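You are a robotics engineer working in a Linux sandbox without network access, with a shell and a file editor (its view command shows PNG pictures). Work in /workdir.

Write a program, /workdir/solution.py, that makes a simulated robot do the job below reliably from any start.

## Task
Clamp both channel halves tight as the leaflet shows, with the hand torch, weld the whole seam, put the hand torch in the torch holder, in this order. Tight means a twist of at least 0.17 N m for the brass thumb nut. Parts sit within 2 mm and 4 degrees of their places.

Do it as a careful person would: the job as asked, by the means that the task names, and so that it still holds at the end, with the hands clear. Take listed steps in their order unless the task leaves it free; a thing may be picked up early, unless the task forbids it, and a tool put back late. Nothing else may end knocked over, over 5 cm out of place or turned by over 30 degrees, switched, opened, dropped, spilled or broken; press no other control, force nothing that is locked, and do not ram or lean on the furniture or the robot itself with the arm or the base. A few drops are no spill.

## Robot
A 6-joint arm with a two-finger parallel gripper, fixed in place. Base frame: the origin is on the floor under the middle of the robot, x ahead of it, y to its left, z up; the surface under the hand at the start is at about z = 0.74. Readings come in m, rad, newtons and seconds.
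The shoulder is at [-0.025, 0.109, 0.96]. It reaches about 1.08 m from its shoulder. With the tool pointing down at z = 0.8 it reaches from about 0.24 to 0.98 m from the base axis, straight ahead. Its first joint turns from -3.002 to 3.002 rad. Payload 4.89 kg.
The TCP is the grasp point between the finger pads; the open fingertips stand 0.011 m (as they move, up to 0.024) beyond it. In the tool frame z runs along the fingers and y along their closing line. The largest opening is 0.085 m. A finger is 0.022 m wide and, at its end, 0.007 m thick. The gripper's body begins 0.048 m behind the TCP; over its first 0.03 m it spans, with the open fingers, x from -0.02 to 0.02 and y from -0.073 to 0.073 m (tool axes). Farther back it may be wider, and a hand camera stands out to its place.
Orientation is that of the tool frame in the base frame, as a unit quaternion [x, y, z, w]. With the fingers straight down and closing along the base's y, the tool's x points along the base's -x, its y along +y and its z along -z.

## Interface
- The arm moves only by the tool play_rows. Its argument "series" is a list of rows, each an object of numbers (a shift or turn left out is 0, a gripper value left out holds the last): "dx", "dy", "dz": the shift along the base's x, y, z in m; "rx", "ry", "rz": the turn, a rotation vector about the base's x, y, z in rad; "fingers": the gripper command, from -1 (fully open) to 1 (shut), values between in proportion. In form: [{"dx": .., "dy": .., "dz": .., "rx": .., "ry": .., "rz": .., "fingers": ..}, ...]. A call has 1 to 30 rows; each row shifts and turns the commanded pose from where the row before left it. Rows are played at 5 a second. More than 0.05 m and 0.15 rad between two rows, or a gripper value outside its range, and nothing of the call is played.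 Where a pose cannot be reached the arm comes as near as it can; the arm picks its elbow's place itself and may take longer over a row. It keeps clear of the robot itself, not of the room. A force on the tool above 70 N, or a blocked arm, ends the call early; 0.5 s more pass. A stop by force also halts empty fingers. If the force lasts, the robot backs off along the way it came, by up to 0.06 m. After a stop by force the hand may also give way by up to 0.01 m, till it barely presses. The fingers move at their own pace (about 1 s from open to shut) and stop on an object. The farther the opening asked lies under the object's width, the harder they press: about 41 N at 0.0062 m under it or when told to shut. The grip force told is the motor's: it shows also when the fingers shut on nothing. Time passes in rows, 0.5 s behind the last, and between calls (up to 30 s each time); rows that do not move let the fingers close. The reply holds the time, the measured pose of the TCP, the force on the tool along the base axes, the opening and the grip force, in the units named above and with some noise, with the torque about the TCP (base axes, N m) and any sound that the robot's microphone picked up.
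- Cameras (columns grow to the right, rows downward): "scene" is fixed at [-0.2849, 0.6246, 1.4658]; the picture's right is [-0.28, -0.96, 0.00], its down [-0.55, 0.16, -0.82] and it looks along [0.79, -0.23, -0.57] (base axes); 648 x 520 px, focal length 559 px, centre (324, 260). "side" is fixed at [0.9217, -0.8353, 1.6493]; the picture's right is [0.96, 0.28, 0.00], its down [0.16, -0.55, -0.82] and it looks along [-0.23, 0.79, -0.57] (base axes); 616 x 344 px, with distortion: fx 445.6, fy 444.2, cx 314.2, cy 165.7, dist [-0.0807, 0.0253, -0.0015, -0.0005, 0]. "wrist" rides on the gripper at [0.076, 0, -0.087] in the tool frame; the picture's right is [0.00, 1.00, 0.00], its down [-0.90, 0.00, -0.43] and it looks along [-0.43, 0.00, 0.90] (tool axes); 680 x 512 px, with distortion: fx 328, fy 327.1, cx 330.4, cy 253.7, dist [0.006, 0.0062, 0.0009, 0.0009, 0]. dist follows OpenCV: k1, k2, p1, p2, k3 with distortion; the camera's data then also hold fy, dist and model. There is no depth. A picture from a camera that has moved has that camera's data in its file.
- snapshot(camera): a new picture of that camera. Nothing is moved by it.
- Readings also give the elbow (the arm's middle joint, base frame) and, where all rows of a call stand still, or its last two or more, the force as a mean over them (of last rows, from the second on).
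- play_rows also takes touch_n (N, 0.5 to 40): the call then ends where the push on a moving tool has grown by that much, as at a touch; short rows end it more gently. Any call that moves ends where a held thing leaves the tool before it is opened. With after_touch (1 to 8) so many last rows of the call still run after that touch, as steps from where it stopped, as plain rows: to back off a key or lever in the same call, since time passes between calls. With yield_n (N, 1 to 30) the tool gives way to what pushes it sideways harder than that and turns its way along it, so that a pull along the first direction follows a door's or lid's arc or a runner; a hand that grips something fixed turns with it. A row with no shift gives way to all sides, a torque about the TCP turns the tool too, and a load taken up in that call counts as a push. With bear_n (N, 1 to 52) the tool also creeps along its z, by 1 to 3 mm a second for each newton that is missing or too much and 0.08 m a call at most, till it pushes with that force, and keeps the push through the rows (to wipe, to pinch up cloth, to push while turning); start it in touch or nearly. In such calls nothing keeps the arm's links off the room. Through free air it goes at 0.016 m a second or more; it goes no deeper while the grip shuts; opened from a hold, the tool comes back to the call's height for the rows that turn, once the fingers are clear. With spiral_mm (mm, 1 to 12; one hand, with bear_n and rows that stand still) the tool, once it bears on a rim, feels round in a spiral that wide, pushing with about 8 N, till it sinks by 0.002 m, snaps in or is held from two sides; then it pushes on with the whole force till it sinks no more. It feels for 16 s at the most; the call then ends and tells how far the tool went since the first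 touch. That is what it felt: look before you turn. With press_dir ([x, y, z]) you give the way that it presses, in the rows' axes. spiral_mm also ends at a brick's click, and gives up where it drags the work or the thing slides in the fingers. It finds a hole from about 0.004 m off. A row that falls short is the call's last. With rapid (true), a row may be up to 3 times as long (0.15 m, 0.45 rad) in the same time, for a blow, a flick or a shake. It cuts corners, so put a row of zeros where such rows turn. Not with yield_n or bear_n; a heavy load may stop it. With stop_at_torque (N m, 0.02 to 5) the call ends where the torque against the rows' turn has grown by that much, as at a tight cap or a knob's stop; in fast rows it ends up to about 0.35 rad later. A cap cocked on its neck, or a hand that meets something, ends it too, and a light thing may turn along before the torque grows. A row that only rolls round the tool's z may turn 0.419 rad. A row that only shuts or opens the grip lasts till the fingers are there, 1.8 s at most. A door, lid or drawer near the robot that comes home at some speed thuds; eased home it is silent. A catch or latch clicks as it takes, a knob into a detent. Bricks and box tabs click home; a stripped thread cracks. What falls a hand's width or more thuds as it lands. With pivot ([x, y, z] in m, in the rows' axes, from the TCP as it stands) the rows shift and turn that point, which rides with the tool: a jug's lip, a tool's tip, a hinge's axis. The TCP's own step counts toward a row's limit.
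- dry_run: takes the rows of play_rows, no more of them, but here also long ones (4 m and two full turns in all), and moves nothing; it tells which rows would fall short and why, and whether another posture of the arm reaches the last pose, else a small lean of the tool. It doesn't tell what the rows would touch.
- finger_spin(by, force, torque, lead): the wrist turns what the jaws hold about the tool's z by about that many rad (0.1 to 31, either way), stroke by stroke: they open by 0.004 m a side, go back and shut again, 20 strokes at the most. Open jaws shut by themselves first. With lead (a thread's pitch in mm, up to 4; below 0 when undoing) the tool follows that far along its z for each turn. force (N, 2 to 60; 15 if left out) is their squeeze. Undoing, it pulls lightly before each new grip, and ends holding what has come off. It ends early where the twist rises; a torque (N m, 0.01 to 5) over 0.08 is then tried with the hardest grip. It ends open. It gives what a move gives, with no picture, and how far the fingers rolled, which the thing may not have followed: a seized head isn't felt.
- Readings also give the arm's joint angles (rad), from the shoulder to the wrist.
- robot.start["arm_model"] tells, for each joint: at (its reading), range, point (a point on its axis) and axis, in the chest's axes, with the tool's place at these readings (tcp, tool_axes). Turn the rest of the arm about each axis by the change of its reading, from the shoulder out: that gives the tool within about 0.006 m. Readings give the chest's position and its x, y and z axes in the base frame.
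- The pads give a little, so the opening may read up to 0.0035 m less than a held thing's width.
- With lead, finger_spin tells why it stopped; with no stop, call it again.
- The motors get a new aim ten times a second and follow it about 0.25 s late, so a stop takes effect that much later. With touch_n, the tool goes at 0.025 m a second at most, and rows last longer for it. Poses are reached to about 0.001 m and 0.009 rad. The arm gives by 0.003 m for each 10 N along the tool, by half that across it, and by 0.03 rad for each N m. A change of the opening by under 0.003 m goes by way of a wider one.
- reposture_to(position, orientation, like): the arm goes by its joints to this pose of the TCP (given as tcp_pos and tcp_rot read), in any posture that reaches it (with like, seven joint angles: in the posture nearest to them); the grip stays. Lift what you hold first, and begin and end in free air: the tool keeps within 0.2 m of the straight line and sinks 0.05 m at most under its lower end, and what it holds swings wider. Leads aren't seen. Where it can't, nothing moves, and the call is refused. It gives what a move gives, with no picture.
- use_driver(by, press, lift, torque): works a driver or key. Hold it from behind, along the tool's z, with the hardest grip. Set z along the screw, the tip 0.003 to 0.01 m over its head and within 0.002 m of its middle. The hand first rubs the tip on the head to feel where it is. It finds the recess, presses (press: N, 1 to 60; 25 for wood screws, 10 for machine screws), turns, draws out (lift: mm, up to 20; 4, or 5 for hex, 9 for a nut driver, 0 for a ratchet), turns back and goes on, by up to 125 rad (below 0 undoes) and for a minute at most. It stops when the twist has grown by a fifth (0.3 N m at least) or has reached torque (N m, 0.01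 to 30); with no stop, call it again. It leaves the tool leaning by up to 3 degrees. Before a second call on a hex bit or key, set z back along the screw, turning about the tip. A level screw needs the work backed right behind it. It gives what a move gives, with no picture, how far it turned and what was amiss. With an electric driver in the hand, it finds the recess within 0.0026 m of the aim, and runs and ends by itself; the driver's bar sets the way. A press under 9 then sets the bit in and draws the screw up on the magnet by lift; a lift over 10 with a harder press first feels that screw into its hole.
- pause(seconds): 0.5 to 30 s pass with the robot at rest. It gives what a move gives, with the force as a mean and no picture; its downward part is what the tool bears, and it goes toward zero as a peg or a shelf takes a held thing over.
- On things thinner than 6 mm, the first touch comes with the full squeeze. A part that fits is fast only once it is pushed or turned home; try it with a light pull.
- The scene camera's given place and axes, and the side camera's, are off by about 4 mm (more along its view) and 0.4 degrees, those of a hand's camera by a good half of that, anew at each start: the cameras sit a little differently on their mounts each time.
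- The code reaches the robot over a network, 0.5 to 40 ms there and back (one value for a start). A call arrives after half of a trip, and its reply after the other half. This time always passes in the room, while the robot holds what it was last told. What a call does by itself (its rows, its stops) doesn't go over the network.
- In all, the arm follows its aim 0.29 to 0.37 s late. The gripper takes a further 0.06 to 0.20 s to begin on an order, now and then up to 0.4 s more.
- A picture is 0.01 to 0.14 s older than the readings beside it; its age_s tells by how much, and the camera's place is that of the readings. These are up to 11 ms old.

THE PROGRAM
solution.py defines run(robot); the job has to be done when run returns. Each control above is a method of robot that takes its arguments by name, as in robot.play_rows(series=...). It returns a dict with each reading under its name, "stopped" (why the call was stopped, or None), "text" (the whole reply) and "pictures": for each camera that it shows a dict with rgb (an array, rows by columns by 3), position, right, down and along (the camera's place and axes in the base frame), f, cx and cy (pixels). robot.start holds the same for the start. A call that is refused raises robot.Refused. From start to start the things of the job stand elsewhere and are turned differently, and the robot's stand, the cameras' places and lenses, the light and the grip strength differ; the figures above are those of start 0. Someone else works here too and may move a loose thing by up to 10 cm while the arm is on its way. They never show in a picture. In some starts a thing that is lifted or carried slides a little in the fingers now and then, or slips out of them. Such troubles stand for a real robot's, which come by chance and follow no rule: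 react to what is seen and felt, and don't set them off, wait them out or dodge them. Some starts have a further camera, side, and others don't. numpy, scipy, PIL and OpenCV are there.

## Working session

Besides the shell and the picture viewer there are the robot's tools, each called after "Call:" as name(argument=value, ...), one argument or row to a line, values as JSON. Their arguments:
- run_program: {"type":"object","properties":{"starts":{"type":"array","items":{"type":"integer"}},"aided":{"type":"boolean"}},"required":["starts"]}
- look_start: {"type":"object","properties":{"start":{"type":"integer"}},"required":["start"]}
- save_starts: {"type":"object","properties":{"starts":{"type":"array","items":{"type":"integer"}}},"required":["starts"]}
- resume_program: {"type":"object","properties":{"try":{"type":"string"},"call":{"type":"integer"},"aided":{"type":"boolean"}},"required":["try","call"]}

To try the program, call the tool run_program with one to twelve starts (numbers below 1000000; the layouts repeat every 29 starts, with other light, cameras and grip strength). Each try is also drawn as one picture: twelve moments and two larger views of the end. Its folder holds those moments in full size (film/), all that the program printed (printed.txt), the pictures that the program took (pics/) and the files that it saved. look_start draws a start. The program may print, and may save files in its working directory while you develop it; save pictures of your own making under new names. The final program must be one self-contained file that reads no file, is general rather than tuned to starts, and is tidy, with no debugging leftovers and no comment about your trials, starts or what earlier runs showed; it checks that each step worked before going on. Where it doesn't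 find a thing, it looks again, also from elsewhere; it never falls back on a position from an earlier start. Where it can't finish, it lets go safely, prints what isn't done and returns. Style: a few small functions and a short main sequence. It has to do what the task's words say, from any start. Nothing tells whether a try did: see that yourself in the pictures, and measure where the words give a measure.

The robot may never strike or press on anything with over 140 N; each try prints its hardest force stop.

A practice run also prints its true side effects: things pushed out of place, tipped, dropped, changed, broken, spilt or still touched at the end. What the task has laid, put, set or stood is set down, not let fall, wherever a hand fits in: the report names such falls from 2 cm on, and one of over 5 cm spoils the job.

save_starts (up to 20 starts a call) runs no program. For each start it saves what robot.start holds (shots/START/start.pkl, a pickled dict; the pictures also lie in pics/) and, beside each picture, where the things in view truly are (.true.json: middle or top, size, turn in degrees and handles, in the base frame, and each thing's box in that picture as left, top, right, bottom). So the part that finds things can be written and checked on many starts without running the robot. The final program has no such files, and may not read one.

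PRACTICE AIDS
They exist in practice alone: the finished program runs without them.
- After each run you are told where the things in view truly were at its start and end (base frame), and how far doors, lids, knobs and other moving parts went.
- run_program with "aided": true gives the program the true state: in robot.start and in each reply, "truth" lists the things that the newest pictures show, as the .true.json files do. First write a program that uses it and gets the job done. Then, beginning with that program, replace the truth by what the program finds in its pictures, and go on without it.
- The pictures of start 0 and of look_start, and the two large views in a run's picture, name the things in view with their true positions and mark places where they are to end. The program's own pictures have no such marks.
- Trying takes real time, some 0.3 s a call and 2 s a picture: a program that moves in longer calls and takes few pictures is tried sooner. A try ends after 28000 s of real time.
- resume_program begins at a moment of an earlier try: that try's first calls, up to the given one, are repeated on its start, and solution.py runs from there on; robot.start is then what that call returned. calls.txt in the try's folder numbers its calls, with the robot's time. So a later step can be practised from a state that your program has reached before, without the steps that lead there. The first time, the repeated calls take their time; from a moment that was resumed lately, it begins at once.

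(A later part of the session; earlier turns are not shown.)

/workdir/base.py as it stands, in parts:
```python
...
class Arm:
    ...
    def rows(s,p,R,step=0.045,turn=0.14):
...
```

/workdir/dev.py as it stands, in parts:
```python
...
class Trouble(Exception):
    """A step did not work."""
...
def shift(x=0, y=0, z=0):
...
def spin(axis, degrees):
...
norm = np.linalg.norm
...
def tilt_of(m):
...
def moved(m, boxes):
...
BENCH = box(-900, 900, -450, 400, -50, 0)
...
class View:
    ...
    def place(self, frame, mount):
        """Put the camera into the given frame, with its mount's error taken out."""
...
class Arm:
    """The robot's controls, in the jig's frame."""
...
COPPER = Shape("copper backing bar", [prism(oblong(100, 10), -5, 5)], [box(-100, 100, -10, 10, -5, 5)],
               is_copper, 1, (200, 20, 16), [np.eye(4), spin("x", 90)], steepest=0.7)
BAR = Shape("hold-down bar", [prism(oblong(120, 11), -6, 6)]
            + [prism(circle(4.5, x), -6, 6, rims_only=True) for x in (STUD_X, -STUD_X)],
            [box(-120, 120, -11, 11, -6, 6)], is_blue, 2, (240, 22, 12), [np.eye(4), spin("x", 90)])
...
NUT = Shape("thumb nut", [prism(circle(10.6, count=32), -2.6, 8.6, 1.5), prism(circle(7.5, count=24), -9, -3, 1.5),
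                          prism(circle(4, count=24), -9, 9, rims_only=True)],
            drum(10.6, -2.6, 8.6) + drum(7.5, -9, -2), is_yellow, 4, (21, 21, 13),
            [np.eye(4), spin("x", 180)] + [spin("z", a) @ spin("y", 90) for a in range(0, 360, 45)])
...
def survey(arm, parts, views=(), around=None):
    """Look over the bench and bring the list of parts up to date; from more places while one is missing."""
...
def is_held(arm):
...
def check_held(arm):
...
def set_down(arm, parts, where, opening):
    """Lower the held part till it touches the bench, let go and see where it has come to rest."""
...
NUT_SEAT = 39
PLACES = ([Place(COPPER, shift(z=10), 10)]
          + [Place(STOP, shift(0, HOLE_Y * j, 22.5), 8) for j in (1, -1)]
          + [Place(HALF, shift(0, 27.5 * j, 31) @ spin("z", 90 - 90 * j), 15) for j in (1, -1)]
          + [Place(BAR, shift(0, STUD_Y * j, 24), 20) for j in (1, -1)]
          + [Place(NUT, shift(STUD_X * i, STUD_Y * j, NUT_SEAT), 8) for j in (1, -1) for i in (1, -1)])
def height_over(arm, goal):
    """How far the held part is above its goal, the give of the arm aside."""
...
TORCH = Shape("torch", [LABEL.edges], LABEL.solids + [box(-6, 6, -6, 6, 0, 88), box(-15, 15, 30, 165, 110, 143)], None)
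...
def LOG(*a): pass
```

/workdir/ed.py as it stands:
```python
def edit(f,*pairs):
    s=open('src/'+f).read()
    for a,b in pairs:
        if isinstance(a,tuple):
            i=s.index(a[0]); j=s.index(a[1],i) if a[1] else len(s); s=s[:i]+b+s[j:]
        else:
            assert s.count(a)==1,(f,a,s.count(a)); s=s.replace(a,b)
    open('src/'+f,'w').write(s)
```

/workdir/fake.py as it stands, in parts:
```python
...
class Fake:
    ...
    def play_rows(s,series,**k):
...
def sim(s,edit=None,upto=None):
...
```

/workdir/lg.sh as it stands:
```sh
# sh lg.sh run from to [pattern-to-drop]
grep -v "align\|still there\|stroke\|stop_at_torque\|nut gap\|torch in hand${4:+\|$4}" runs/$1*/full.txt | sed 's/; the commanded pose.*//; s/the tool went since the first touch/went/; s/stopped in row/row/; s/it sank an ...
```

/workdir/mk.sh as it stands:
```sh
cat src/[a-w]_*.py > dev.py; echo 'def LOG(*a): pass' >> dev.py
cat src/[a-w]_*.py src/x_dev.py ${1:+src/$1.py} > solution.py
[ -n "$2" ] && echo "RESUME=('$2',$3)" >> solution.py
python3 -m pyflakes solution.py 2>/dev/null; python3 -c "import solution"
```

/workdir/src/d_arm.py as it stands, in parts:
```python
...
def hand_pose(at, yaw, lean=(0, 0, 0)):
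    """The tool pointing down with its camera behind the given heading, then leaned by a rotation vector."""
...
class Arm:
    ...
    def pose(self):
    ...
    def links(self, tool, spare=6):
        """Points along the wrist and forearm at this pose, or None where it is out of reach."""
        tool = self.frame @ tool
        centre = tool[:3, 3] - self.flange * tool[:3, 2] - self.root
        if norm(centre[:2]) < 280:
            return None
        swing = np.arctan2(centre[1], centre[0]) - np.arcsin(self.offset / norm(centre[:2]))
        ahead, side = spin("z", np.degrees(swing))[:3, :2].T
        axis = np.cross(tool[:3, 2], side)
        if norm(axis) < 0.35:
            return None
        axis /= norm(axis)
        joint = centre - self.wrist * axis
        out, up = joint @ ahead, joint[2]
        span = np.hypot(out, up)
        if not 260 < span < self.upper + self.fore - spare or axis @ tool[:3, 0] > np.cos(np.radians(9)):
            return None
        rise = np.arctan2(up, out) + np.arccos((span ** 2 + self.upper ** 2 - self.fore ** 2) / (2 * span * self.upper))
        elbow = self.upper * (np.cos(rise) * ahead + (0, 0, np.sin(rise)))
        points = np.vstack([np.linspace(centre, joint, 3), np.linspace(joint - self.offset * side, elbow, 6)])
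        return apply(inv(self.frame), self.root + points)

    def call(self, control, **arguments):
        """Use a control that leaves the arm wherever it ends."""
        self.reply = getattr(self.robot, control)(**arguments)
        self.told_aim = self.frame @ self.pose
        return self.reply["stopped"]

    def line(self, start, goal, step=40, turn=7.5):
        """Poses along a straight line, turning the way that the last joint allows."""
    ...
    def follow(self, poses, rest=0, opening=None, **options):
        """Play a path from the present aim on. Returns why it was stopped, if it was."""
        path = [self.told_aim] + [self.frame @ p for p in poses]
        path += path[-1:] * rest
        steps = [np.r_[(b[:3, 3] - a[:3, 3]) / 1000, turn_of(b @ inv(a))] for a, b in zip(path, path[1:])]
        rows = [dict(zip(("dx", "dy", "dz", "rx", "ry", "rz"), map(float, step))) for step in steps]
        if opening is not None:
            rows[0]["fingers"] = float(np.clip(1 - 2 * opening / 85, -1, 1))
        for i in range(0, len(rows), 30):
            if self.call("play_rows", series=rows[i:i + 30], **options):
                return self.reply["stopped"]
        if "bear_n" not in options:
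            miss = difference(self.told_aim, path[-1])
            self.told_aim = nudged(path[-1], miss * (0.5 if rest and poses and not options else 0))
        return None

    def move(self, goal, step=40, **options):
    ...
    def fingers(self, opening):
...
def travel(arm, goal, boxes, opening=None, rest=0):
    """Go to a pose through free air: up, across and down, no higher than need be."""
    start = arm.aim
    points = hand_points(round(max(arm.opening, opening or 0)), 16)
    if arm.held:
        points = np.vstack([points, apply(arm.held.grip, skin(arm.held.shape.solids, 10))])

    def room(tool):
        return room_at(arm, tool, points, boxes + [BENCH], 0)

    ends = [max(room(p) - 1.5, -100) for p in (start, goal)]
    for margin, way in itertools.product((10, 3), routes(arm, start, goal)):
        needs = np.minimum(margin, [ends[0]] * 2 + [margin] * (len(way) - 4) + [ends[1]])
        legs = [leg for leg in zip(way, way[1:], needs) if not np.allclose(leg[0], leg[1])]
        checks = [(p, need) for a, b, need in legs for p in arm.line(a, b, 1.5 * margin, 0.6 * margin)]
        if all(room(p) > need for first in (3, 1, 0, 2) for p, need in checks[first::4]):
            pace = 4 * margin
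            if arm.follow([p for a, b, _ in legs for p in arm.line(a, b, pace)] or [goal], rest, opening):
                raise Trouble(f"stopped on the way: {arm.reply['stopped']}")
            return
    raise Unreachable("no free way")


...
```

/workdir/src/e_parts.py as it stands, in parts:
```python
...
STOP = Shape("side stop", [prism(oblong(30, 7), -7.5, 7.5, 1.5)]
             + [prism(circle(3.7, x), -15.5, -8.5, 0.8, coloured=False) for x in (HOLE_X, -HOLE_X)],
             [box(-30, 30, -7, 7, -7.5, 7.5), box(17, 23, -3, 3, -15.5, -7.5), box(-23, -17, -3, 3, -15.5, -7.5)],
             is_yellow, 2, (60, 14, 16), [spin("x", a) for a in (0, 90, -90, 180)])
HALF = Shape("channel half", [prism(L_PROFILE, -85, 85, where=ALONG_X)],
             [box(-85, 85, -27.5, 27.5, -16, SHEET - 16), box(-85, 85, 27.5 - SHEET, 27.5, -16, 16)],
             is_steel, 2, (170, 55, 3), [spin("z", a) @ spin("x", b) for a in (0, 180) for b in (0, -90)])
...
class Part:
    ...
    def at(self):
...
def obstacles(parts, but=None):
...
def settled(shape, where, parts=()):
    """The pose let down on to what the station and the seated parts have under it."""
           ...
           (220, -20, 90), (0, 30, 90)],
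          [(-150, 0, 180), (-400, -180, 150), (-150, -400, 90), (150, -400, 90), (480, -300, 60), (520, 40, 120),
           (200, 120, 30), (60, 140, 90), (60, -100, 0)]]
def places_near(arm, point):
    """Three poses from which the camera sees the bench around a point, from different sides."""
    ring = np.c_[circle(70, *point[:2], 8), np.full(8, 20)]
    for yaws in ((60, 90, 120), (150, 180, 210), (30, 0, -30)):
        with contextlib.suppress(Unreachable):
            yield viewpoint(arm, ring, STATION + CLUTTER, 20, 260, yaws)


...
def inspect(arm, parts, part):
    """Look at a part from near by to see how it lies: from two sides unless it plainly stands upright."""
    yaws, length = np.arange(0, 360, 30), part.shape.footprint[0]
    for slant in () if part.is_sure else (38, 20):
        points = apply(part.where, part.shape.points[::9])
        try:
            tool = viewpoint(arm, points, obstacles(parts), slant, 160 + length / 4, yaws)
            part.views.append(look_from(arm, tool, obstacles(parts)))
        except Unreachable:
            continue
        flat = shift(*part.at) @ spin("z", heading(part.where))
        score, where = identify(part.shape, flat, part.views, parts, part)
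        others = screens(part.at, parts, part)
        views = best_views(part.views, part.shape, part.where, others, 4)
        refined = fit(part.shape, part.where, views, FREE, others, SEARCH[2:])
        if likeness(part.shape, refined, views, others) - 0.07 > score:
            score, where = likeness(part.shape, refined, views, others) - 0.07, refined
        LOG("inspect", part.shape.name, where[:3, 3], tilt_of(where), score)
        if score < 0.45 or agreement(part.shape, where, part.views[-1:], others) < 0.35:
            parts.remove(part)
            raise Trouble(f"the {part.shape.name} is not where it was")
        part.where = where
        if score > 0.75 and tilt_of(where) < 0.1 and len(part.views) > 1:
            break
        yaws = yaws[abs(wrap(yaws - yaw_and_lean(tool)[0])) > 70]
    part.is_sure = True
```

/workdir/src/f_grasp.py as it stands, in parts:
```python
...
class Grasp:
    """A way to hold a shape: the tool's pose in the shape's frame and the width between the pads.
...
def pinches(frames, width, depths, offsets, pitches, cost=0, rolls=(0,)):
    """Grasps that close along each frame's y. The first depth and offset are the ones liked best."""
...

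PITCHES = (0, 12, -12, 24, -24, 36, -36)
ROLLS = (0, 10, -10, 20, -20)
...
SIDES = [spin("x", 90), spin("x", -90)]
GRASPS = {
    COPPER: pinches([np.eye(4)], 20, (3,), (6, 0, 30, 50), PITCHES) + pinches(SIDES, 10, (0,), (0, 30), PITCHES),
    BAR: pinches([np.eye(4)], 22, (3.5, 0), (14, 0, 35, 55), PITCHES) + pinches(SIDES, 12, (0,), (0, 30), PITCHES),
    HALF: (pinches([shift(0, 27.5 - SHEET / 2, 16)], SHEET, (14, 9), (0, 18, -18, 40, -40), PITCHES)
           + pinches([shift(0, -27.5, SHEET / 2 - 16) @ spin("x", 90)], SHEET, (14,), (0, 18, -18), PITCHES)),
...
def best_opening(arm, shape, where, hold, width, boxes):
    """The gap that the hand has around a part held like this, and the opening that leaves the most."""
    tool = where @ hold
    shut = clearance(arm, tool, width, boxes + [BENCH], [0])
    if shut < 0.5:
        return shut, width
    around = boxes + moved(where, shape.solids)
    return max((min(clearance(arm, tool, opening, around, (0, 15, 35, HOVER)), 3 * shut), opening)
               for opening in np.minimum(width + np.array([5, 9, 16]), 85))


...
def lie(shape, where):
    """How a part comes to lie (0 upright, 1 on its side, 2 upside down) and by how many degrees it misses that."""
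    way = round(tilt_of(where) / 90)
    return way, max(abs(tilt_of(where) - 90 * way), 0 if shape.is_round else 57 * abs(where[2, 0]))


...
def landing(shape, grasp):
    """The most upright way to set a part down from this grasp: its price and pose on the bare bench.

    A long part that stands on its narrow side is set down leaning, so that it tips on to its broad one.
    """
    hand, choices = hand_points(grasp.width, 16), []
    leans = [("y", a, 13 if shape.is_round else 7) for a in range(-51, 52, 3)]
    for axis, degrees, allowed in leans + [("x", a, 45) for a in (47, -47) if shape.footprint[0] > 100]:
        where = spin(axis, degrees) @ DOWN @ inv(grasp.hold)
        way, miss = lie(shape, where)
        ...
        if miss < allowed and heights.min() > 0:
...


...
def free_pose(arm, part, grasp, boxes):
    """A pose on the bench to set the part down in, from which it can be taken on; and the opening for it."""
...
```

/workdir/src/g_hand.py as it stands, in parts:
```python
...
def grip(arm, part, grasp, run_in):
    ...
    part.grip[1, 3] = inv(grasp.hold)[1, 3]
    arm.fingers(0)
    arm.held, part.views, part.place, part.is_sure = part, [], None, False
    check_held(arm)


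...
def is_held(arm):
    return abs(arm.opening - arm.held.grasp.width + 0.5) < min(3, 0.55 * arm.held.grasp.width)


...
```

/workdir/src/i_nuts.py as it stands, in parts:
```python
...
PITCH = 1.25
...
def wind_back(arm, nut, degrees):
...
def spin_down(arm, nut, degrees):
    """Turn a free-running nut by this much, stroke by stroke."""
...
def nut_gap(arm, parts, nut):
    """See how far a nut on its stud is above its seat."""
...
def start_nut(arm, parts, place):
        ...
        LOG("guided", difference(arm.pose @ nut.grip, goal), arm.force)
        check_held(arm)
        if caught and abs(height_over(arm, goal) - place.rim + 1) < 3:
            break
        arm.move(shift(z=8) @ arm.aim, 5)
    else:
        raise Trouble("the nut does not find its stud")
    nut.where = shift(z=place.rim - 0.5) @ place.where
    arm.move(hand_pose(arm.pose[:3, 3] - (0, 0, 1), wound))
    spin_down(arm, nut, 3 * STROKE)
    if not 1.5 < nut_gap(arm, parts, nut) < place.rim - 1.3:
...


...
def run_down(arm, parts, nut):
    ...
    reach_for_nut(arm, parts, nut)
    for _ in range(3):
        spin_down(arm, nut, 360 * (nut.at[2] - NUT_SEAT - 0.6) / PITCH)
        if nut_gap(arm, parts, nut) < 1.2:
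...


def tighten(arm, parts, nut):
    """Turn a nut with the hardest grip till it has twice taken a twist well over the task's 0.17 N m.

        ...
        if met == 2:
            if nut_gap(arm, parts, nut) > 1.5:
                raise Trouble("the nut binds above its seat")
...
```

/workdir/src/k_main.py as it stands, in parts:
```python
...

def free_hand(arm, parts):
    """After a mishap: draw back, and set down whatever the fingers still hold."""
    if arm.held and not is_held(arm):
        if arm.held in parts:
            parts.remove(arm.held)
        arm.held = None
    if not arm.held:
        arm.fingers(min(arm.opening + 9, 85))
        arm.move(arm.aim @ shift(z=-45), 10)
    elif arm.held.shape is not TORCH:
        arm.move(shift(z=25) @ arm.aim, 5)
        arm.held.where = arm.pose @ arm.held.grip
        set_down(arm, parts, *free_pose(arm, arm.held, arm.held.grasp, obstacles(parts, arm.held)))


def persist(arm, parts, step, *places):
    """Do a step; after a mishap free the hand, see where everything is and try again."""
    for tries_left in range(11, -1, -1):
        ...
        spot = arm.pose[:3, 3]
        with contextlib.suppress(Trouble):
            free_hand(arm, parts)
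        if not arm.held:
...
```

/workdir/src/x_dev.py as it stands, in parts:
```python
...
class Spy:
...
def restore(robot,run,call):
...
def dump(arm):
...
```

View /workdir/v/a.png

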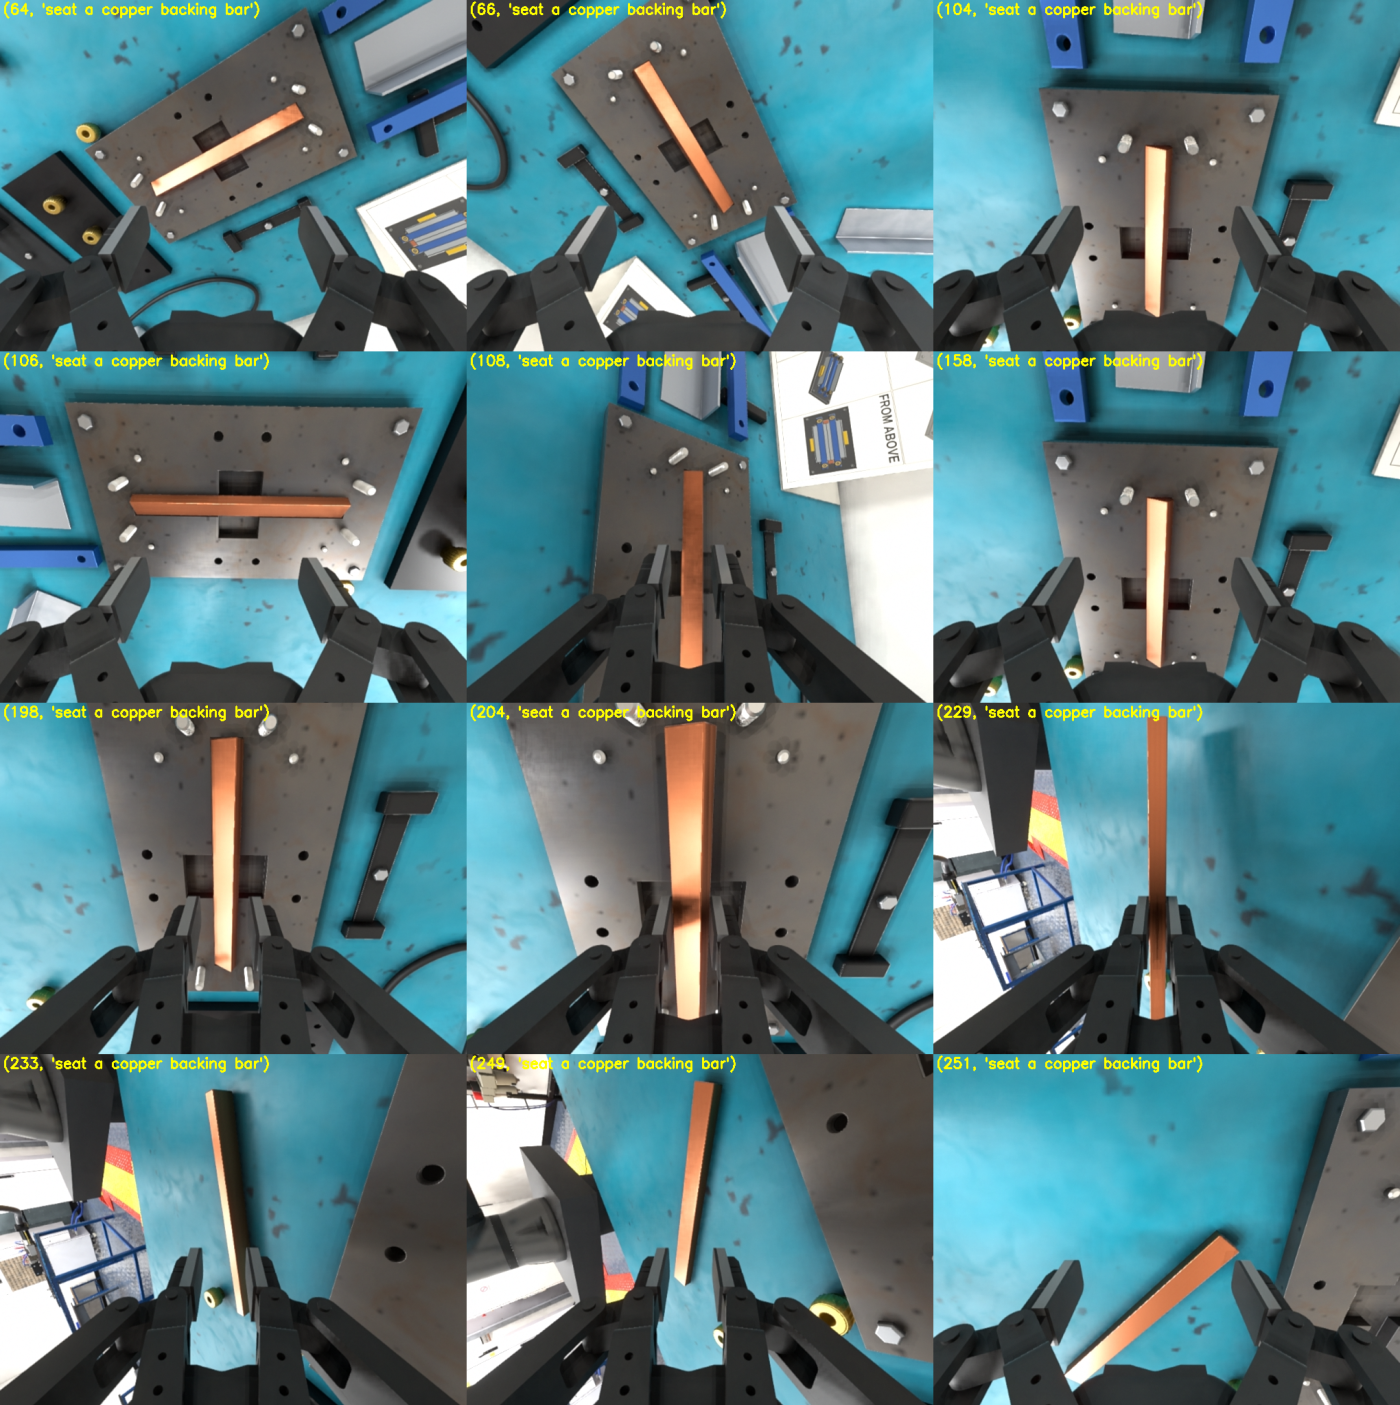

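```bash
cd /workdir && sh lg.sh 024_start34 29 260 "checkpoint\|at grasp\|lifted\|  > {'bear\|guided\|set down" | cut -c1-160; echo; sh lg.sh 024_start53 250 320 "checkpoint\|at grasp\|set down" | cut -c1-160; grep -h "torch down\|bare" runs/024*/full.txt
```

```text
[29] discover copper backing bar 0 0.96 [ -0.02 134.58 17. ] 0.05 0.00
[29] discover hold-down bar 0 0.80 [-192.33 -259.16 6. ] 23.41 0.00
[29] discover hold-down bar 0 0.88 [-280.49 115.84 18. ] 0.04 0.00
[29] discover channel half 0 0.81 [-299.94 -102.19 16. ] -0.03 0.00
[29] discover channel half 0 0.84 [-280.78 -10.27 16. ] -0.79 0.00
[29] discover side stop 0 0.91 [ 126. -151.51 15.5 ] 131.62 0.00
[29] discover side stop 0 0.85 [406.18 120.56 15.5 ] 68.72 0.00
[29] discover thumb nut 0 0.79 [165.31 -34.59 9. ] -0.00 0.00
[29] discover thumb nut 0 0.73 [-38.92 -0.49 16.01] 0.04 13.81
[29] discover thumb nut 0 0.78 [ 360.72 -124.6 9. ] -0.00 0.00
[29] discover thumb nut 0 0.77 [297.93 -86.02 9.99] -0.12 5.20
[31] inspect thumb nut [-39.04 -0.3 15.94] 12.70 0.71
[33] inspect thumb nut [-39.01 -0.63 15.99] 14.95 0.68
[33] restage thumb nut [-39.01 -0.63 15.99] 14.95 lean [-23.95 0.11 0. ] 4 22 38 to [ 40. -240. 9.] 0.00
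[44] in hand [ 0.08 -0.03 0.37 0. -3.51 0. ] 0.73
[45] > {'touch_n': 4} t 123.00 F [0.7, 0.5, 0.6] M [-0.01, 0.0, 0.02] w 0.02 | row 9: touch
[50] inspect thumb nut [ 38.85 -239.27 9. ] 0.00 0.83
[58] in hand [-0.12 -0. -2.36 0. 1.08 -0.06] 0.90
[61] > {'bear_n': 10, 'spiral_mm': 3} t 151.80 F [-0.2, -0.4, -1.3] M [0.09, 0.02, 0.03] w 0.02 | went: [-0.0001, -0.0004, -0.0054] / row 5: sank
[64] seated [ 0.55 -0.39 -0. 0. -0. 0.15] 0.95 [ 0.42 -0.42 -0.89 0.02 -0.6 0.17]
[75] in hand [-0.32 -0.15 0.33 0.01 0.02 -0.42] 0.83
[80] > {'bear_n': 10, 'spiral_mm': 3} t 188.40 F [1.4, 1.1, 0.4] M [-0.02, -0.04, 0.01] w 0.01 | went: [-0.0006, -0.0004, 0.0001] / row 5: sank
[83] seated [ 0.36 -0.1 0. -0. -0. 0.24] 0.57 [-0.1 -0.1 1.18 -0.01 0.61 0.24]
[85] seated [ 0.38 -0.14 0. 0. -0. 0.14] 0.80 [ 0.37 -0.13 0.02 0.11 0.04 0.12]
[85] restage side stop [406.18 120.56 15.5 ] 0.00 lean [18.03 14.59 0. ] 111 14 30 to [ 400. -240. 15.5] 0.00
[97] in hand [-0.4 -0.2 -1.3 0. 2.58 -0.18] 0.90
[98] > {'touch_n': 4} t 223.30 F [-0.9, 0.4, 0.2] M [-0.01, 0.04, 0.03] w 0.01 | row 9: touch
[103] inspect side stop [ 399.03 -239.77 16.58] 2.23 0.88
[105] inspect side stop [ 399.04 -239.7 16.51] 1.44 0.87
[115] > {} t 251.40 F [-1.1, -0.7, -0.7] M [0.12, -0.01, 0.01] w 0.00 | row 12: the held thing left the tool
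[115] TROUBLE stopped on the way: row 12: the held thing left the tool
[123] discover channel half 0 0.58 [-300.3 -93.99 16. ] 179.61 0.00
[123] discover side stop 0 0.95 [ 233.46 -166.74 15.5 ] 40.19 0.00
[139] discover hold-down bar 0 0.81 [-280.64 116.43 18. ] -0.01 0.00
[139] discover channel half 0 0.85 [-300.21 -101.58 16. ] 0.10 0.00
[148] in hand [-0.16 -0.21 0.53 -0. 0.22 -0.4 ] 0.82
[153] > {'bear_n': 10, 'spiral_mm': 3} t 318.60 F [0.1, -0.5, -0.2] M [0.04, 0.0, 0.02] w 0.01 | went: [-0.0003, 0.0002, -0.0071] / row 5: sank
[156] seated [ 0.26 -0.18 0. -0. -0. 0.14] 0.54 [-1.04 -0.11 2.68 -0.02 1.56 0.13]
[158] seated [ 0.22 -0.27 0. 0. -0. 0.15] 0.79 [ 0.1 -0.22 0.25 -0.09 0.07 0.14]
[168] in hand [-1.19 -0.09 -0. -0. -0. 0.02] 0.80
[172] > {'touch_n': 6} t 353.10 F [-3.0, -1.7, -2.7] M [0.01, 0.07, -0.04] w 0.00 | row 8: touch
[172] laid [ 0.26 1.08 0.69 -0.65 0. 0.17]
[175] seated [-0.11 0.72 0. -0. -0. 0.09] 0.81 [ 1.02 -0.03 -2.76 -0.91 2.64 -0.56]
[177] seated [-0.17 0.81 0. 0. 0. 0.12] 0.73 [-0.18 0.72 0.31 -0.18 0.07 0.13]
[185] in hand [-0.29 -0.04 0.08 -0. 0.12 0.36] 0.61
[189] > {'touch_n': 3} t 383.30 F [-0.4, -0.5, -1.7] M [0.01, 0.04, -0.03] w 0.00 | row 4: touch
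[190] > {'touch_n': 6} t 384.70 F [0.1, -0.1, -3.1] M [0.04, 0.02, -0.01] w 0.00 | row 4: touch
[190] laid [ 0.83 0.45 3.81 0.11 -0.6 -0.02]
[191] > {'bear_n': 8, 'spiral_mm': 3} t 392.40 F [0.7, -1.5, -0.4] M [-0.04, -0.09, 0.03] w 0.00 | went: [-0.0005, 0.0005, -0.0022] / row 5: sank
[194] seated [-1.24 1.66 0. 0. -0. 1.85] 0.43 [-2.31 1.72 0.81 0.56 -1.6 1.87]
[196] seated [-1.76 1.26 0. 0. 0. 1.4 ] 0.32 [-1.48 2.07 -0.17 0.99 1.11 1.81]
[198] TROUBLE the channel half does not sit in its place
[208] inspect channel half [ -1.34 -26.12 32.16] 4.13 0.60
[210] inspect channel half [ -1.43 -26.47 32.97] 3.74 0.60
[218] in hand [ 0.01 -0.28 -0.18 0.01 -0.04 0.24] 0.60
[223] > {'touch_n': 3} t 452.90 F [0.7, 0.7, -3.5] M [0.02, 0.01, 0.02] w 0.00 | row 5: touch
[224] > {'touch_n': 6} t 455.40 F [0.4, 0.9, -1.3] M [0.13, 0.02, 0.02] w 0.00 | row 9: touch
[224] laid [-0.1 -0.66 0.31 0.43 -0.24 -0.01]
[227] seated [ 0.17 -0.3 0. 0. -0. 0.04] 0.71 [-0.03 -0.29 -0.07 0.04 -0.35 0.02]
[237] in hand [ 0.37 -0.07 -0. 0. -0. 0.21] 0.77
[239] > {'bear_n': 10, 'spiral_mm': 3} t 502.40 F [4.4, 9.2, 5.8] M [0.18, -0.05, -0.93] w 0.02 | went: [-0.0007, 0.0002, -0.0011]
[242] seated [-0.08 0.18 0. 0. -0. 0.39] 0.89 [-0.07 0.13 0.8 0.01 -0.01 0.38]
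[253] in hand [-0.48 -0.22 0. -0. 0. -0.04] 0.82
[256] > {'bear_n': 10, 'spiral_mm': 3} t 535.30 F [0.3, -0.4, 1.0] M [-0.07, -0.02, -0.02] w 0.02 | went: [0.0, 0.0017, 0.0] / row 5: sank
[259] seated [-0.86 -0.22 0. -0. -0. 0.38] 0.89 [-0.57 -0.21 1.07 -0. 0.41 0.36]

[252] seated [ 1.23 -0.69 0. -0. 0. 0.11] 0.92 [ 1.18 -0.69 -0.21 -0.01 -0.08 0.11]
[254] inspect thumb nut [ 89.92 -135.93 9. ] 0.00 0.82
[260] lifted 21.40 [-0.28 0. -0.9 ] 38.80
[262] in hand [-0.22 -0.11 0.13 -0. 5.31 0. ] 0.59
[264] > {'bear_n': 10, 'spiral_mm': 3} t 575.60 F [14.8, 10.5, 0.8] M [0.04, -0.2, -0.02] w 0.02 | went: [-0.0003, -0.0002, -0.0018]
[264] guided [-0.29 0.17 5.74 1.01 -1.03 0.67] [-0.53 0.57 6.41]
[267] in hand [-7.43 0.09 -0. 0. -0. 0. ] 0.52
[272] > {'bear_n': 10, 'spiral_mm': 5} t 587.90 F [-0.9, -0.6, 1.1] M [0.0, 0.03, -0.01] w 0.02 | went: [0.0008, 0.0004, -0.0002] / row 5: sank
[272] guided [ 0.71 0.32 11.14 -1.79 0.56 -0.42] [3.84 5.84 8.02]
[273] TROUBLE the nut does not find its stud
[274] > {} t 590.30 F [0.3, 0.5, -0.1] M [0.01, -0.02, 0.01] w 0.00 | row 4: the held thing left the tool
[277] inspect thumb nut [106.72 22.49 48.54] 0.41 0.68
[279] inspect thumb nut [104.8 23.63 46.69] 2.16 0.66
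[288] > {} t 622.00 F [-0.2, 0.5, -0.4] M [-0.03, -0.02, -0.02] w 0.00 | row 5: the held thing left the tool
[288] lifted 0.00 [-0.49 0.21 -0.4 ] 31.50
[288] TROUBLE the thumb nut is not in the fingers
[296] discover thumb nut 0 0.75 [104.87 24.33 46.99] 0.39 2.63
[602] bare []
[613] torch down [-0.8   0.36  0.13  0.13  0.36 -0.26] [ 0.3  0.9 -1.9]
[770] bare []
[781] torch down [ 1.99  1.11  1.74  0.73 -0.38 -0.28] [ 0.58 -0.71 -3.9 ]
[530] bare []
[541] torch down [0.07 1.66 0.47 0.93 0.01 0.2 ] [-0.85  0.   -3.1 ]
```

```bash
cd /workdir && cat > /tmp/e.py <<'EOF'
from ed import edit
edit('d_arm.py',
('if norm(centre[:2]) < 280:','if norm(centre[:2]) < 330:'),
('''        """Use a control that leaves the arm wherever it ends."""
        self.reply = getattr(self.robot, control)(**arguments)
        self.told_aim = self.frame @ self.pose
        return self.reply["stopped"]
''','''XXX'''),
('''    def call(self, control, **arguments):
XXX
''',''),
('''            if self.call("play_rows", series=rows[i:i + 30], **options):
                return self.reply["stopped"]
''','''            self.reply = self.robot.play_rows(series=rows[i:i + 30], **options)
            self.told_aim = self.frame @ self.pose
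            if self.reply["stopped"] or "out of reach" in self.reply["text"]:
                return self.reply["stopped"] or "out of reach"
'''),
('''            if arm.follow([p for a, b, _ in legs for p in arm.line(a, b, pace)] or [goal], rest, opening):
                raise Trouble(f"stopped on the way: {arm.reply['stopped']}")
''','''            stopped = arm.follow([p for a, b, _ in legs for p in arm.line(a, b, pace)] or [goal], rest, opening)
            if stopped:
                raise Trouble(stopped)
'''))
edit('e_parts.py',
('(-150, -400, 90), (150, -400, 90)','(-150, -340, 90), (150, -340, 90)'),
('''            with contextlib.suppress(Unreachable):
                views.append(''','''            with contextlib.suppress(Trouble):
                views.append('''))
edit('f_grasp.py',
('''    way = round(tilt_of(where) / 90)
    return way, max(abs(tilt_of(where) - 90 * way), 0 if shape.is_round else 57 * abs(where[2, 0]))
''','''    way, slope = round(tilt_of(where) / 90), 0 if shape.is_round else 57 * abs(where[2, 0])
    return way, max(abs(tilt_of(where) - 90 * way), slope if slope < 7 else 90)
'''))
edit('i_nuts.py',
('''        check_held(arm)
        if caught and abs(height_over(arm, goal) - place.rim + 1) < 3:
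            break
''','''        check_held(arm)
        dragged = norm(arm.reply["contact_force"][:2]) > 11
        if (caught or dragged) and abs(height_over(arm, goal) - place.rim + 1) < 3:
            break
'''),
('''    arm.move(hand_pose(arm.pose[:3, 3] - (0, 0, 1), wound))
''','''    if dragged:
        wind_back(arm, nut, 0)
    else:
        arm.move(hand_pose(arm.pose[:3, 3] - (0, 0, 1), wound))
'''),
(('''    for _ in range(3):
        spin_down(arm, nut, 360''','def tighten'),'''    for allowed in (1.6, 1.6, 3):
        spin_down(arm, nut, 360 * (nut.at[2] - NUT_SEAT - 0.9) / PITCH)
        if nut_gap(arm, parts, nut) < allowed:
            return
    if nut.at[2] > NUT_SEAT + 6.5:
        nut.place, nut.is_stuck = None, True
    raise Trouble("the nut does not run down")


'''),
('if nut_gap(arm, parts, nut) > 1.5:','if nut_gap(arm, parts, nut) > 1.8:'))
edit('k_main.py',
(('def free_hand','def persist'),'''def free_hand(arm, parts):
    """After a mishap: draw back, and set down whatever the fingers still hold, however they hold it."""
    part = arm.held
    if part and part.shape is TORCH and is_held(arm):
        return
    if part and arm.opening > 0.85 and not arm.move(shift(z=25) @ arm.aim, 5, touch_n=9) and arm.opening > 0.85:
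        if not is_held(arm):
            part.grasp = Grasp(part.grasp.hold, arm.opening + 0.5, 0)
        part.where = arm.pose @ part.grip
        set_down(arm, parts, *free_pose(arm, part, part.grasp, obstacles(parts, part)))
    else:
        parts[:], arm.held = [other for other in parts if other is not part], None
        arm.fingers(min(arm.opening + 9, 85))
        arm.move(arm.aim @ shift(z=-45), 10)


'''))
EOF
PYTHONPATH=. python3 /tmp/e.py; sh mk.sh; grep -n "arm.call\|self.call" src/[a-x]*.py; cat src/y_tmp.py
```

```text
def run(robot):
    robot=Spy(robot); arm,parts=restore(robot,'016_start39',29)
    def truth(name,near_to):
        arm.look(); T=[(apply(inv(arm.frame),1e3*np.array(t['centre'])),round(wrap(t['yaw']-heading(arm.frame))),t['tilt']) for t in VIEWS[-1]['truth'] if t['name'].endswith(name)]
        return min(T,key=lambda t:norm(t[0]-near_to),default=None)
    try:
        for k in range(4):
            try:
                take_torch(arm,parts); t0=arm.reply['clock']
                carry_torch(arm,shift(0,-40,45)); print('torch',truth('torch',0))
                return_torch(arm,parts); print('back',truth('torch',0))
            except Trouble as e: print('torch',e,arm.reply['clock']-t0,truth('torch',0)); break
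        if arm.held: return
        for shape,name in ((HALF,'half'),(BAR,'down bar'),(NUT,'nut'),(COPPER,'backing bar')):
            part=[p for p in parts if p.shape is shape][0]
            for k in range(3):
                try:
                    restage(arm,parts,part); print(name,'ok',part.at)
                except Trouble as e:
                    print(name,e,arm.pose[:3,3]); arm.held=None; arm.move(shift(z=60)@arm.aim,opening=85,rest=3); t=truth(name,arm.pose[:3,3]); print('   lies',t)
                    if t is None or t[2]>3: parts.remove(part); break
                    part.where=shift(*t[0])@spin('z',t[1]); part.views=[]
    finally: dump(arm)
```

```bash
cd /workdir && cat > /tmp/e.py <<'EOF'
from ed import edit
edit('g_hand.py',
('''    return abs(arm.opening - arm.held.grasp.width + 0.5) < min(3, 0.55 * arm.held.grasp.width)
''','''    width = arm.held.grasp.width
    return abs(arm.opening - width + 0.5) < min(12 if arm.held.shape is TORCH else 3, 0.55 * width)
'''),
('''    arm.fingers(0)
    arm.held, part.views''','''    arm.fingers(0)
    LOG("gripped", arm.opening, arm.force)
    arm.held, part.views'''))
edit('k_main.py',
('if part and arm.opening > 0.85 and not','if part in parts and arm.opening > 0.85 and not'))
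EOF
PYTHONPATH=. python3 /tmp/e.py; cat > src/y_tmp.py <<'EOF'
def run(robot):
    robot=Spy(robot); arm,parts=restore(robot,'024_start38',29); CALLS[0]=62
    arm.told_aim=arm.frame@arm.pose
    parts[:]=[p for p in parts if p.shape is not COPPER]
    for p in parts:
        if p.shape is NUT and norm(p.at)<40: p.where=shift(158.7,-209.5,9)
    try:
        survey(arm,parts,around=arm.pose[:3,3])
        persist(arm,parts,install,PLACES[0])
    finally: dump(arm)
EOF
sh mk.sh y_tmp
```

```text
(no output)
```

Call:
resume_program(
  try="024_start38",
  call=62,
  aided=true,
)

```text
start 38: the program crashed; ended at 426 s after 130 calls; force stops 0; side effects: none; picture: runs/025_start38/film.png
truly, at the start (base frame, m): copper backing bar middle [0.637, 0.495, 0.757], turned -45.0 degrees; side stop middle [0.673, 0.02, 0.751], turned -119.0 degrees; steel channel half middle [0.213, 0.442, 0.756], turned 14.0 degrees; blue hold-down bar middle [0.388, 0.643, 0.758], turned -45.0 degrees; side stop middle [0.836, 0.077, 0.751], turned 177.0 degrees; steel channel half middle [0.356, 0.582, 0.756], turned -47.0 degrees; blue hold-down bar middle [0.302, 0.546, 0.746], turned -44.0 degrees; brass thumb nut middle [0.663, 0.209, 0.761], turned 79.0 degrees; brass thumb nut middle [0.703, 0.257, 0.761], turned -114.0 degrees; brass thumb nut middle [0.528, 0.399, 0.756], turned 147.0 degrees; brass thumb nut middle [0.558, 0.244, 0.749], turned -62.0 degrees; hand torch middle [0.786, 0.156, 0.829], turned -45.0 degrees; seam jig middle [0.541, 0.399, 0.759], turned -45.0 degrees; torch holder top [0.771, 0.141, 0.747], turned -45.0 degrees; jig leaflet middle [0.486, 0.817, 0.873], turned -42.0 degrees
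truly, at the end (base frame, m): copper backing bar middle [0.542, 0.4, 0.755], turned -45.0 degrees; side stop middle [0.673, 0.02, 0.751], turned -119.0 degrees; steel channel half middle [0.213, 0.442, 0.756], turned 14.0 degrees; blue hold-down bar middle [0.388, 0.643, 0.758], turned -45.0 degrees; side stop middle [0.836, 0.077, 0.751], turned 177.0 degrees; steel channel half middle [0.356, 0.582, 0.756], turned -47.0 degrees; blue hold-down bar middle [0.302, 0.546, 0.746], turned -44.0 degrees; brass thumb nut middle [0.663, 0.209, 0.761], turned 79.0 degrees; brass thumb nut middle [0.703, 0.257, 0.761], turned -114.0 degrees; brass thumb nut middle [0.505, 0.14, 0.749], turned -157.0 degrees; brass thumb nut middle [0.558, 0.244, 0.749], turned -62.0 degrees; hand torch middle [0.786, 0.156, 0.829], turned -45.0 degrees; seam jig middle [0.541, 0.399, 0.759], turned -45.0 degrees; torch holder top [0.771, 0.141, 0.747], turned -45.0 degrees; hand torch cable middle [0.851, 0.403, 0.773]; jig leaflet middle [0.486, 0.817, 0.873], turned -42.0 degrees
[88] TROUBLE the copper backing bar cannot be reached
[96] TROUBLE the copper backing bar cannot be reached
[104] TROUBLE the copper backing bar cannot be reached
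[112] TROUBLE the copper backing bar cannot be reached
[120] TROUBLE the copper backing bar cannot be reached
[128] TROUBLE the copper backing bar cannot be reached
[136] TROUBLE the copper backing bar cannot be reached
[144] TROUBLE the copper backing bar cannot be reached
[152] TROUBLE the copper backing bar cannot be reached
[176] TROUBLE the copper backing bar cannot be reached
[184] TROUBLE the copper backing bar cannot be reached
[192] TROUBLE the copper backing bar cannot be reached
Traceback (most recent call last):
  File "solution.py", line 1812, in run
    persist(arm,parts,install,PLACES[0])
    ~~~~~~~^^^^^^^^^^^^^^^^^^^^^^^^^^^^^
  File "solution.py", line 1703, in persist
    return step(arm, parts, *places)
  File "solution.py", line 1375, in install
    goal, opening = fetch(arm, parts, place.shape, place.goals)
                    ~~~~~^^^^^^^^^^^^^^^^^^^^^^^^^^^^^^^^^^^^^^
  File "solution.py", line 1311, in fetch
    restage(arm, parts, part)
    ~~~~~~~^^^^^^^^^^^^^^^^^^
  File "solution.py", line 1273, in restage
    raise Trouble(f"the {part.shape.name} cannot be reached")
<run_path>.Trouble: the copper backing bar cannot be reached
```

```bash
cd /workdir && cat > /tmp/e.py <<'EOF'
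from ed import edit
edit('f_grasp.py',
('''PITCHES = (0, 12''','''def across_corners(width, height):
    """Rough grasps on a bar that lies rolled, as when it is wedged in the groove."""
    return [grasp for roll in np.radians((20, -20, 35, -35, 50, -50, 65, -65)) for grasp in pinches(
        [pose(turn=(roll, 0, 0))], round(width * np.cos(roll) + height * abs(np.sin(roll))), (5, 2), (0, 30), (0,), 31)]


PITCHES = (0, 12'''),
('''    COPPER: pinches([np.eye(4)], 20, (3,), (6, 0, 30, 50), PITCHES) + pinches(SIDES, 10, (0,), (0, 30), PITCHES),
    BAR: pinches([np.eye(4)], 22, (3.5, 0), (14, 0, 35, 55), PITCHES) + pinches(SIDES, 12, (0,), (0, 30), PITCHES),
''','''    COPPER: (pinches([np.eye(4)], 20, (3,), (6, 0, 30, 50), PITCHES)
             + pinches(SIDES, 10, (0,), (0, 30), PITCHES) + across_corners(20, 10)),
    BAR: (pinches([np.eye(4)], 22, (3.5, 0), (14, 0, 35, 55), PITCHES)
          + pinches(SIDES, 12, (0,), (0, 30), PITCHES) + across_corners(22, 12)),
'''),
('for a in (47, -47) if','for a in (0, 47, -47) if'))
EOF
PYTHONPATH=. python3 /tmp/e.py; sh mk.sh y_tmp; sh lg.sh 025 0 100 | cut -c1-150; cat > t31.py <<'EOF'
from fake import *
def ed(roll):
    def f(parts):
        for p in parts:
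            if p.shape is COPPER: p.where=shift(0.5,1.2,14.2)@spin('x',roll)
        parts[:]=[p for p in parts if not(p.shape is NUT and norm(p.at)<40)]
    return f
for r in (35,-38,22): print(sim(9,ed(r),1))
def side(parts):
    for p in parts:
        if p.shape is COPPER: p.where=shift(40,-180,10)@spin('x',90)
    parts[:]=[p for p in parts if not(p.shape is NUT and norm(p.at)<40)]
print(sim(9,side,1))
EOF
python3 t31.py
```

```text
[84] discover copper backing bar 0 0.76 [ 0.15 1.04 15.13] -179.99 36.82
[86] inspect copper backing bar [ 0.75 1.35 14.71] 141.34 0.67
[88] inspect copper backing bar [ 0.65 0.95 13.71] 146.38 0.73
[88] TROUBLE the copper backing bar cannot be reached
[96] TROUBLE the copper backing bar cannot be reached
9 cpu 2 sim 46 
    copper backing bar [ 0.  1. 14.] 35 lean [30. 38.  0.] 44 20 25 to [ 160. -210.    5.] 0
9 cpu 1 sim 45 
    copper backing bar [ 0.  1. 14.] 38 lean [-3. -0. -0.] 31 22 31 to [ 160. -210.   10.] 35
9 cpu 1 sim 42 
    copper backing bar [ 0.  1. 14.] 22 lean [21. 25.  0.] 44 20 25 to [ 160. -210.    5.] 0
9 cpu 2 sim 12 
    FAIL seat a copper backing bar: the copper backing bar cannot be reached
```

```bash
cd /workdir && cat > /tmp/e.py <<'EOF'
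from ed import edit
edit('f_grasp.py',
('pinches(SIDES, 10, (0,), (0, 30), PITCHES)','pinches(SIDES, 10, (-2, -4), (0, 30), PITCHES)'),
('pinches(SIDES, 12, (0,), (0, 30), PITCHES)','pinches(SIDES, 12, (-2, -4), (0, 30), PITCHES)'),
('around = boxes + moved(where, shape.solids)','around = boxes + moved(where, shape.solids) + moved(shift(z=-3), [BENCH])'))
edit('e_parts.py',
('''    part.is_sure = True
''','''    if part.shape in (COPPER, BAR) and tilt_of(part.where) > 100:
        part.where = part.where @ spin("x", 180)
    part.is_sure = True
'''))
EOF
PYTHONPATH=. python3 /tmp/e.py; sh mk.sh; cat >> t31.py <<'EOF'
def bars(parts):
    b=[p for p in parts if p.shape is BAR]; b[0].where=shift(-272,-66,11)@spin('x',90)
    h=[p for p in parts if p.shape is HALF]; h[0].where=settled(HALF,h[0].where@spin('x',-90))
    s=[p for p in parts if p.shape is STOP]; s[0].where=settled(STOP,s[0].where@spin('x',-90)); s[1].where=settled(STOP,s[1].where@spin('x',180))
print(sim(9,bars,7))
EOF
python3 t31.py; python3 fake.py > /tmp/fake.txt; grep -c . /tmp/fake.txt; grep "FAIL\|NOTE" /tmp/fake.txt
```

```text
9 cpu 2 sim 46 
    copper backing bar [ 0.  1. 14.] 35 lean [30. 38.  0.] 44 20 25 to [ 160. -210.    5.] 0
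9 cpu 1 sim 45 
    copper backing bar [ 0.  1. 14.] 38 lean [-3. -0. -0.] 31 22 31 to [ 160. -210.   10.] 35
9 cpu 1 sim 42 
    copper backing bar [ 0.  1. 14.] 22 lean [21. 25.  0.] 44 20 25 to [ 160. -210.    5.] 0
9 cpu 1 sim 53 
    copper backing bar [  40. -180.   10.] 90 lean [ 0. -0.  0.] 0 10 26 to [  40. -210.   10.] 43
9 cpu 13 sim 375 
    thumb nut [-9. -9. 16.] 90 lean [ 0. -0.  0.] 15 22 38 to [ 160. -210.   10.] 90
    side stop [ 362. -175.    7.] 90 lean [-10.  35.   0.] 40 60 76 to [ 360. -240.   16.] 3
    side stop [437. -20.   8.] 180 lean [33. 30.  0.] 46 60 76 to [ 440. -210.    7.] 93
    side stop [ 440. -210.    7.] 90 lean [ 2. 36.  0.] 40 60 76 to [ 440. -210.   16.] 3
    channel half [-262. -202.   28.] 90 lean [ 0. -0.  0.] 0 3 19 to [-280. -210.   30.] 43
    hold-down bar [-272.  -66.   11.] 90 lean [0. 0. 0.] 0 12 28 to [-280. -150.   12.] 43
97
```

```bash
cd /workdir && cat > src/y_drop.py <<'EOF'
RNG=np.random.default_rng(SEED); DROP=[0]; _follow=Arm.follow; _carry=carry
def follow(self,poses,rest=0,opening=None,**o):
    if DROP[0]==2 and self.held and len(poses)>3:
        DROP[0]=0; k=int(len(poses)*RNG.uniform(.55,1.0)); _follow(self,poses[:k],1)
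        LOG('TROUBLE (test drop)',self.held.shape.name,(self.pose@self.held.grip)[:3,3])
        _follow(self,[],1,self.opening+10); _follow(self,[],1,0); return 'left the tool'
    return _follow(self,poses,rest,opening,**o)
Arm.follow=follow
def carry(arm,parts,where):
    if DROP[0]==1 and abs(where[1,3])<70: DROP[0]=2
    return _carry(arm,parts,where)
_persist=persist
def persist(arm,parts,step,*places):
    if step in (weld,return_torch,clamp): return
    DROP[0]=1; return _persist(arm,parts,step,*places)
EOF
sed -i 's/SEED/1/' src/y_drop.py; grep -n checkpoint runs/021*/full.txt | head -2; sh mk.sh y_drop 021_start43 29
```

```text
13:[29] == checkpoint seat a copper backing bar cpu 33.23 wall 81.65 sim 48.30
27:[46] == checkpoint seat a side stop cpu 35.12 wall 122.84 sim 98.80
```

Call:
resume_program(
  try="021_start43",
  call=29,
  aided=true,
)

```text
start 43: the program ran to its end; ended at 1735 s after 709 calls; force stops 0; side effects: none; picture: runs/026_start43/film.png
truly, at the start (base frame, m): copper backing bar middle [0.636, 0.495, 0.757], turned -45.0 degrees; side stop middle [0.482, 0.291, 0.751], turned 132.0 degrees; steel channel half middle [0.269, 0.457, 0.756], turned 69.0 degrees; blue hold-down bar middle [0.388, 0.643, 0.758], turned -45.0 degrees; side stop middle [0.682, 0.007, 0.751], turned -112.0 degrees; steel channel half middle [0.345, 0.575, 0.756], turned -45.0 degrees; blue hold-down bar middle [0.425, 0.68, 0.758], turned -45.0 degrees; brass thumb nut middle [0.495, 0.225, 0.749], turned -32.0 degrees; brass thumb nut middle [0.554, 0.133, 0.749], turned 62.0 degrees; brass thumb nut middle [0.368, 0.377, 0.749], turned 158.0 degrees; brass thumb nut middle [0.862, 0.108, 0.749], turned -57.0 degrees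; hand torch middle [0.786, 0.156, 0.829], turned -45.0 degrees; seam jig middle [0.541, 0.4, 0.759], turned -45.0 degrees; torch holder top [0.771, 0.141, 0.747], turned -45.0 degrees
truly, at the end (base frame, m): copper backing bar middle [0.541, 0.4, 0.75], turned -45.0 degrees; side stop middle [0.585, 0.444, 0.758], turned 135.0 degrees; steel channel half middle [0.521, 0.38, 0.771], turned 135.0 degrees; blue hold-down bar middle [0.557, 0.417, 0.764], turned 135.0 degrees; side stop middle [0.497, 0.355, 0.759], turned 135.0 degrees; steel channel half middle [0.561, 0.419, 0.771], turned -45.0 degrees; blue hold-down bar middle [0.525, 0.383, 0.764], turned -45.0 degrees; brass thumb nut middle [0.632, 0.342, 0.78], turned 152.0 degrees; brass thumb nut middle [0.598, 0.308, 0.78], turned -46.0 degrees; brass thumb nut middle [0.484, 0.491, 0.78], turned 6.0 degrees; brass thumb nut middle [0.45, 0.457, 0.781], turned -84.0 degrees; hand torch middle [0.786, 0.156, 0.829], turned -45.0 degrees; seam jig middle [0.541, 0.4, 0.759], turned -45.0 degrees; torch holder top [0.771, 0.141, 0.747], turned -45.0 degrees; jig leaflet middle [0.464, 0.833, 0.873], turned -44.0 degrees; hand torch cable middle [0.85, 0.403, 0.773]
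[39] TROUBLE (test drop) copper backing bar [-0.94 33.46 63.  ]
[41] TROUBLE left the tool
[69] TROUBLE the side stop is not in the fingers
[86] TROUBLE (test drop) side stop [-0.32 62.09 51.79]
[88] TROUBLE left the tool
[119] TROUBLE (test drop) side stop [ 125.81 -131.56   50.58]
[121] TROUBLE left the tool
[189] TROUBLE (test drop) channel half [-0.81 28.13 77.67]
[191] TROUBLE left the tool
[228] TROUBLE (test drop) channel half [-76.15 -61.16  79.76]
[230] TROUBLE left the tool
[257] TROUBLE the channel half is not where it was
[289] TROUBLE (test drop) hold-down bar [-75.02  45.92  82.46]
[291] TROUBLE left the tool
[327] TROUBLE (test drop) hold-down bar [-10.44 -21.35  63.12]
[329] TROUBLE left the tool
[363] TROUBLE (test drop) thumb nut [101.89 -24.67  82.16]
[365] TROUBLE left the tool
[385] TROUBLE the nut has turned in the fingers
[388] TROUBLE the thumb nut is not where it was
[463] TROUBLE (test drop) thumb nut [-106.19  -12.88   64.06]
[465] TROUBLE left the tool
[558] TROUBLE (test drop) thumb nut [146.99 -94.33  61.91]
[560] TROUBLE left the tool
[635] TROUBLE (test drop) thumb nut [-48.66 -41.92 118.73]
[637] TROUBLE left the tool
[655] TROUBLE the thumb nut is not in the fingers
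```

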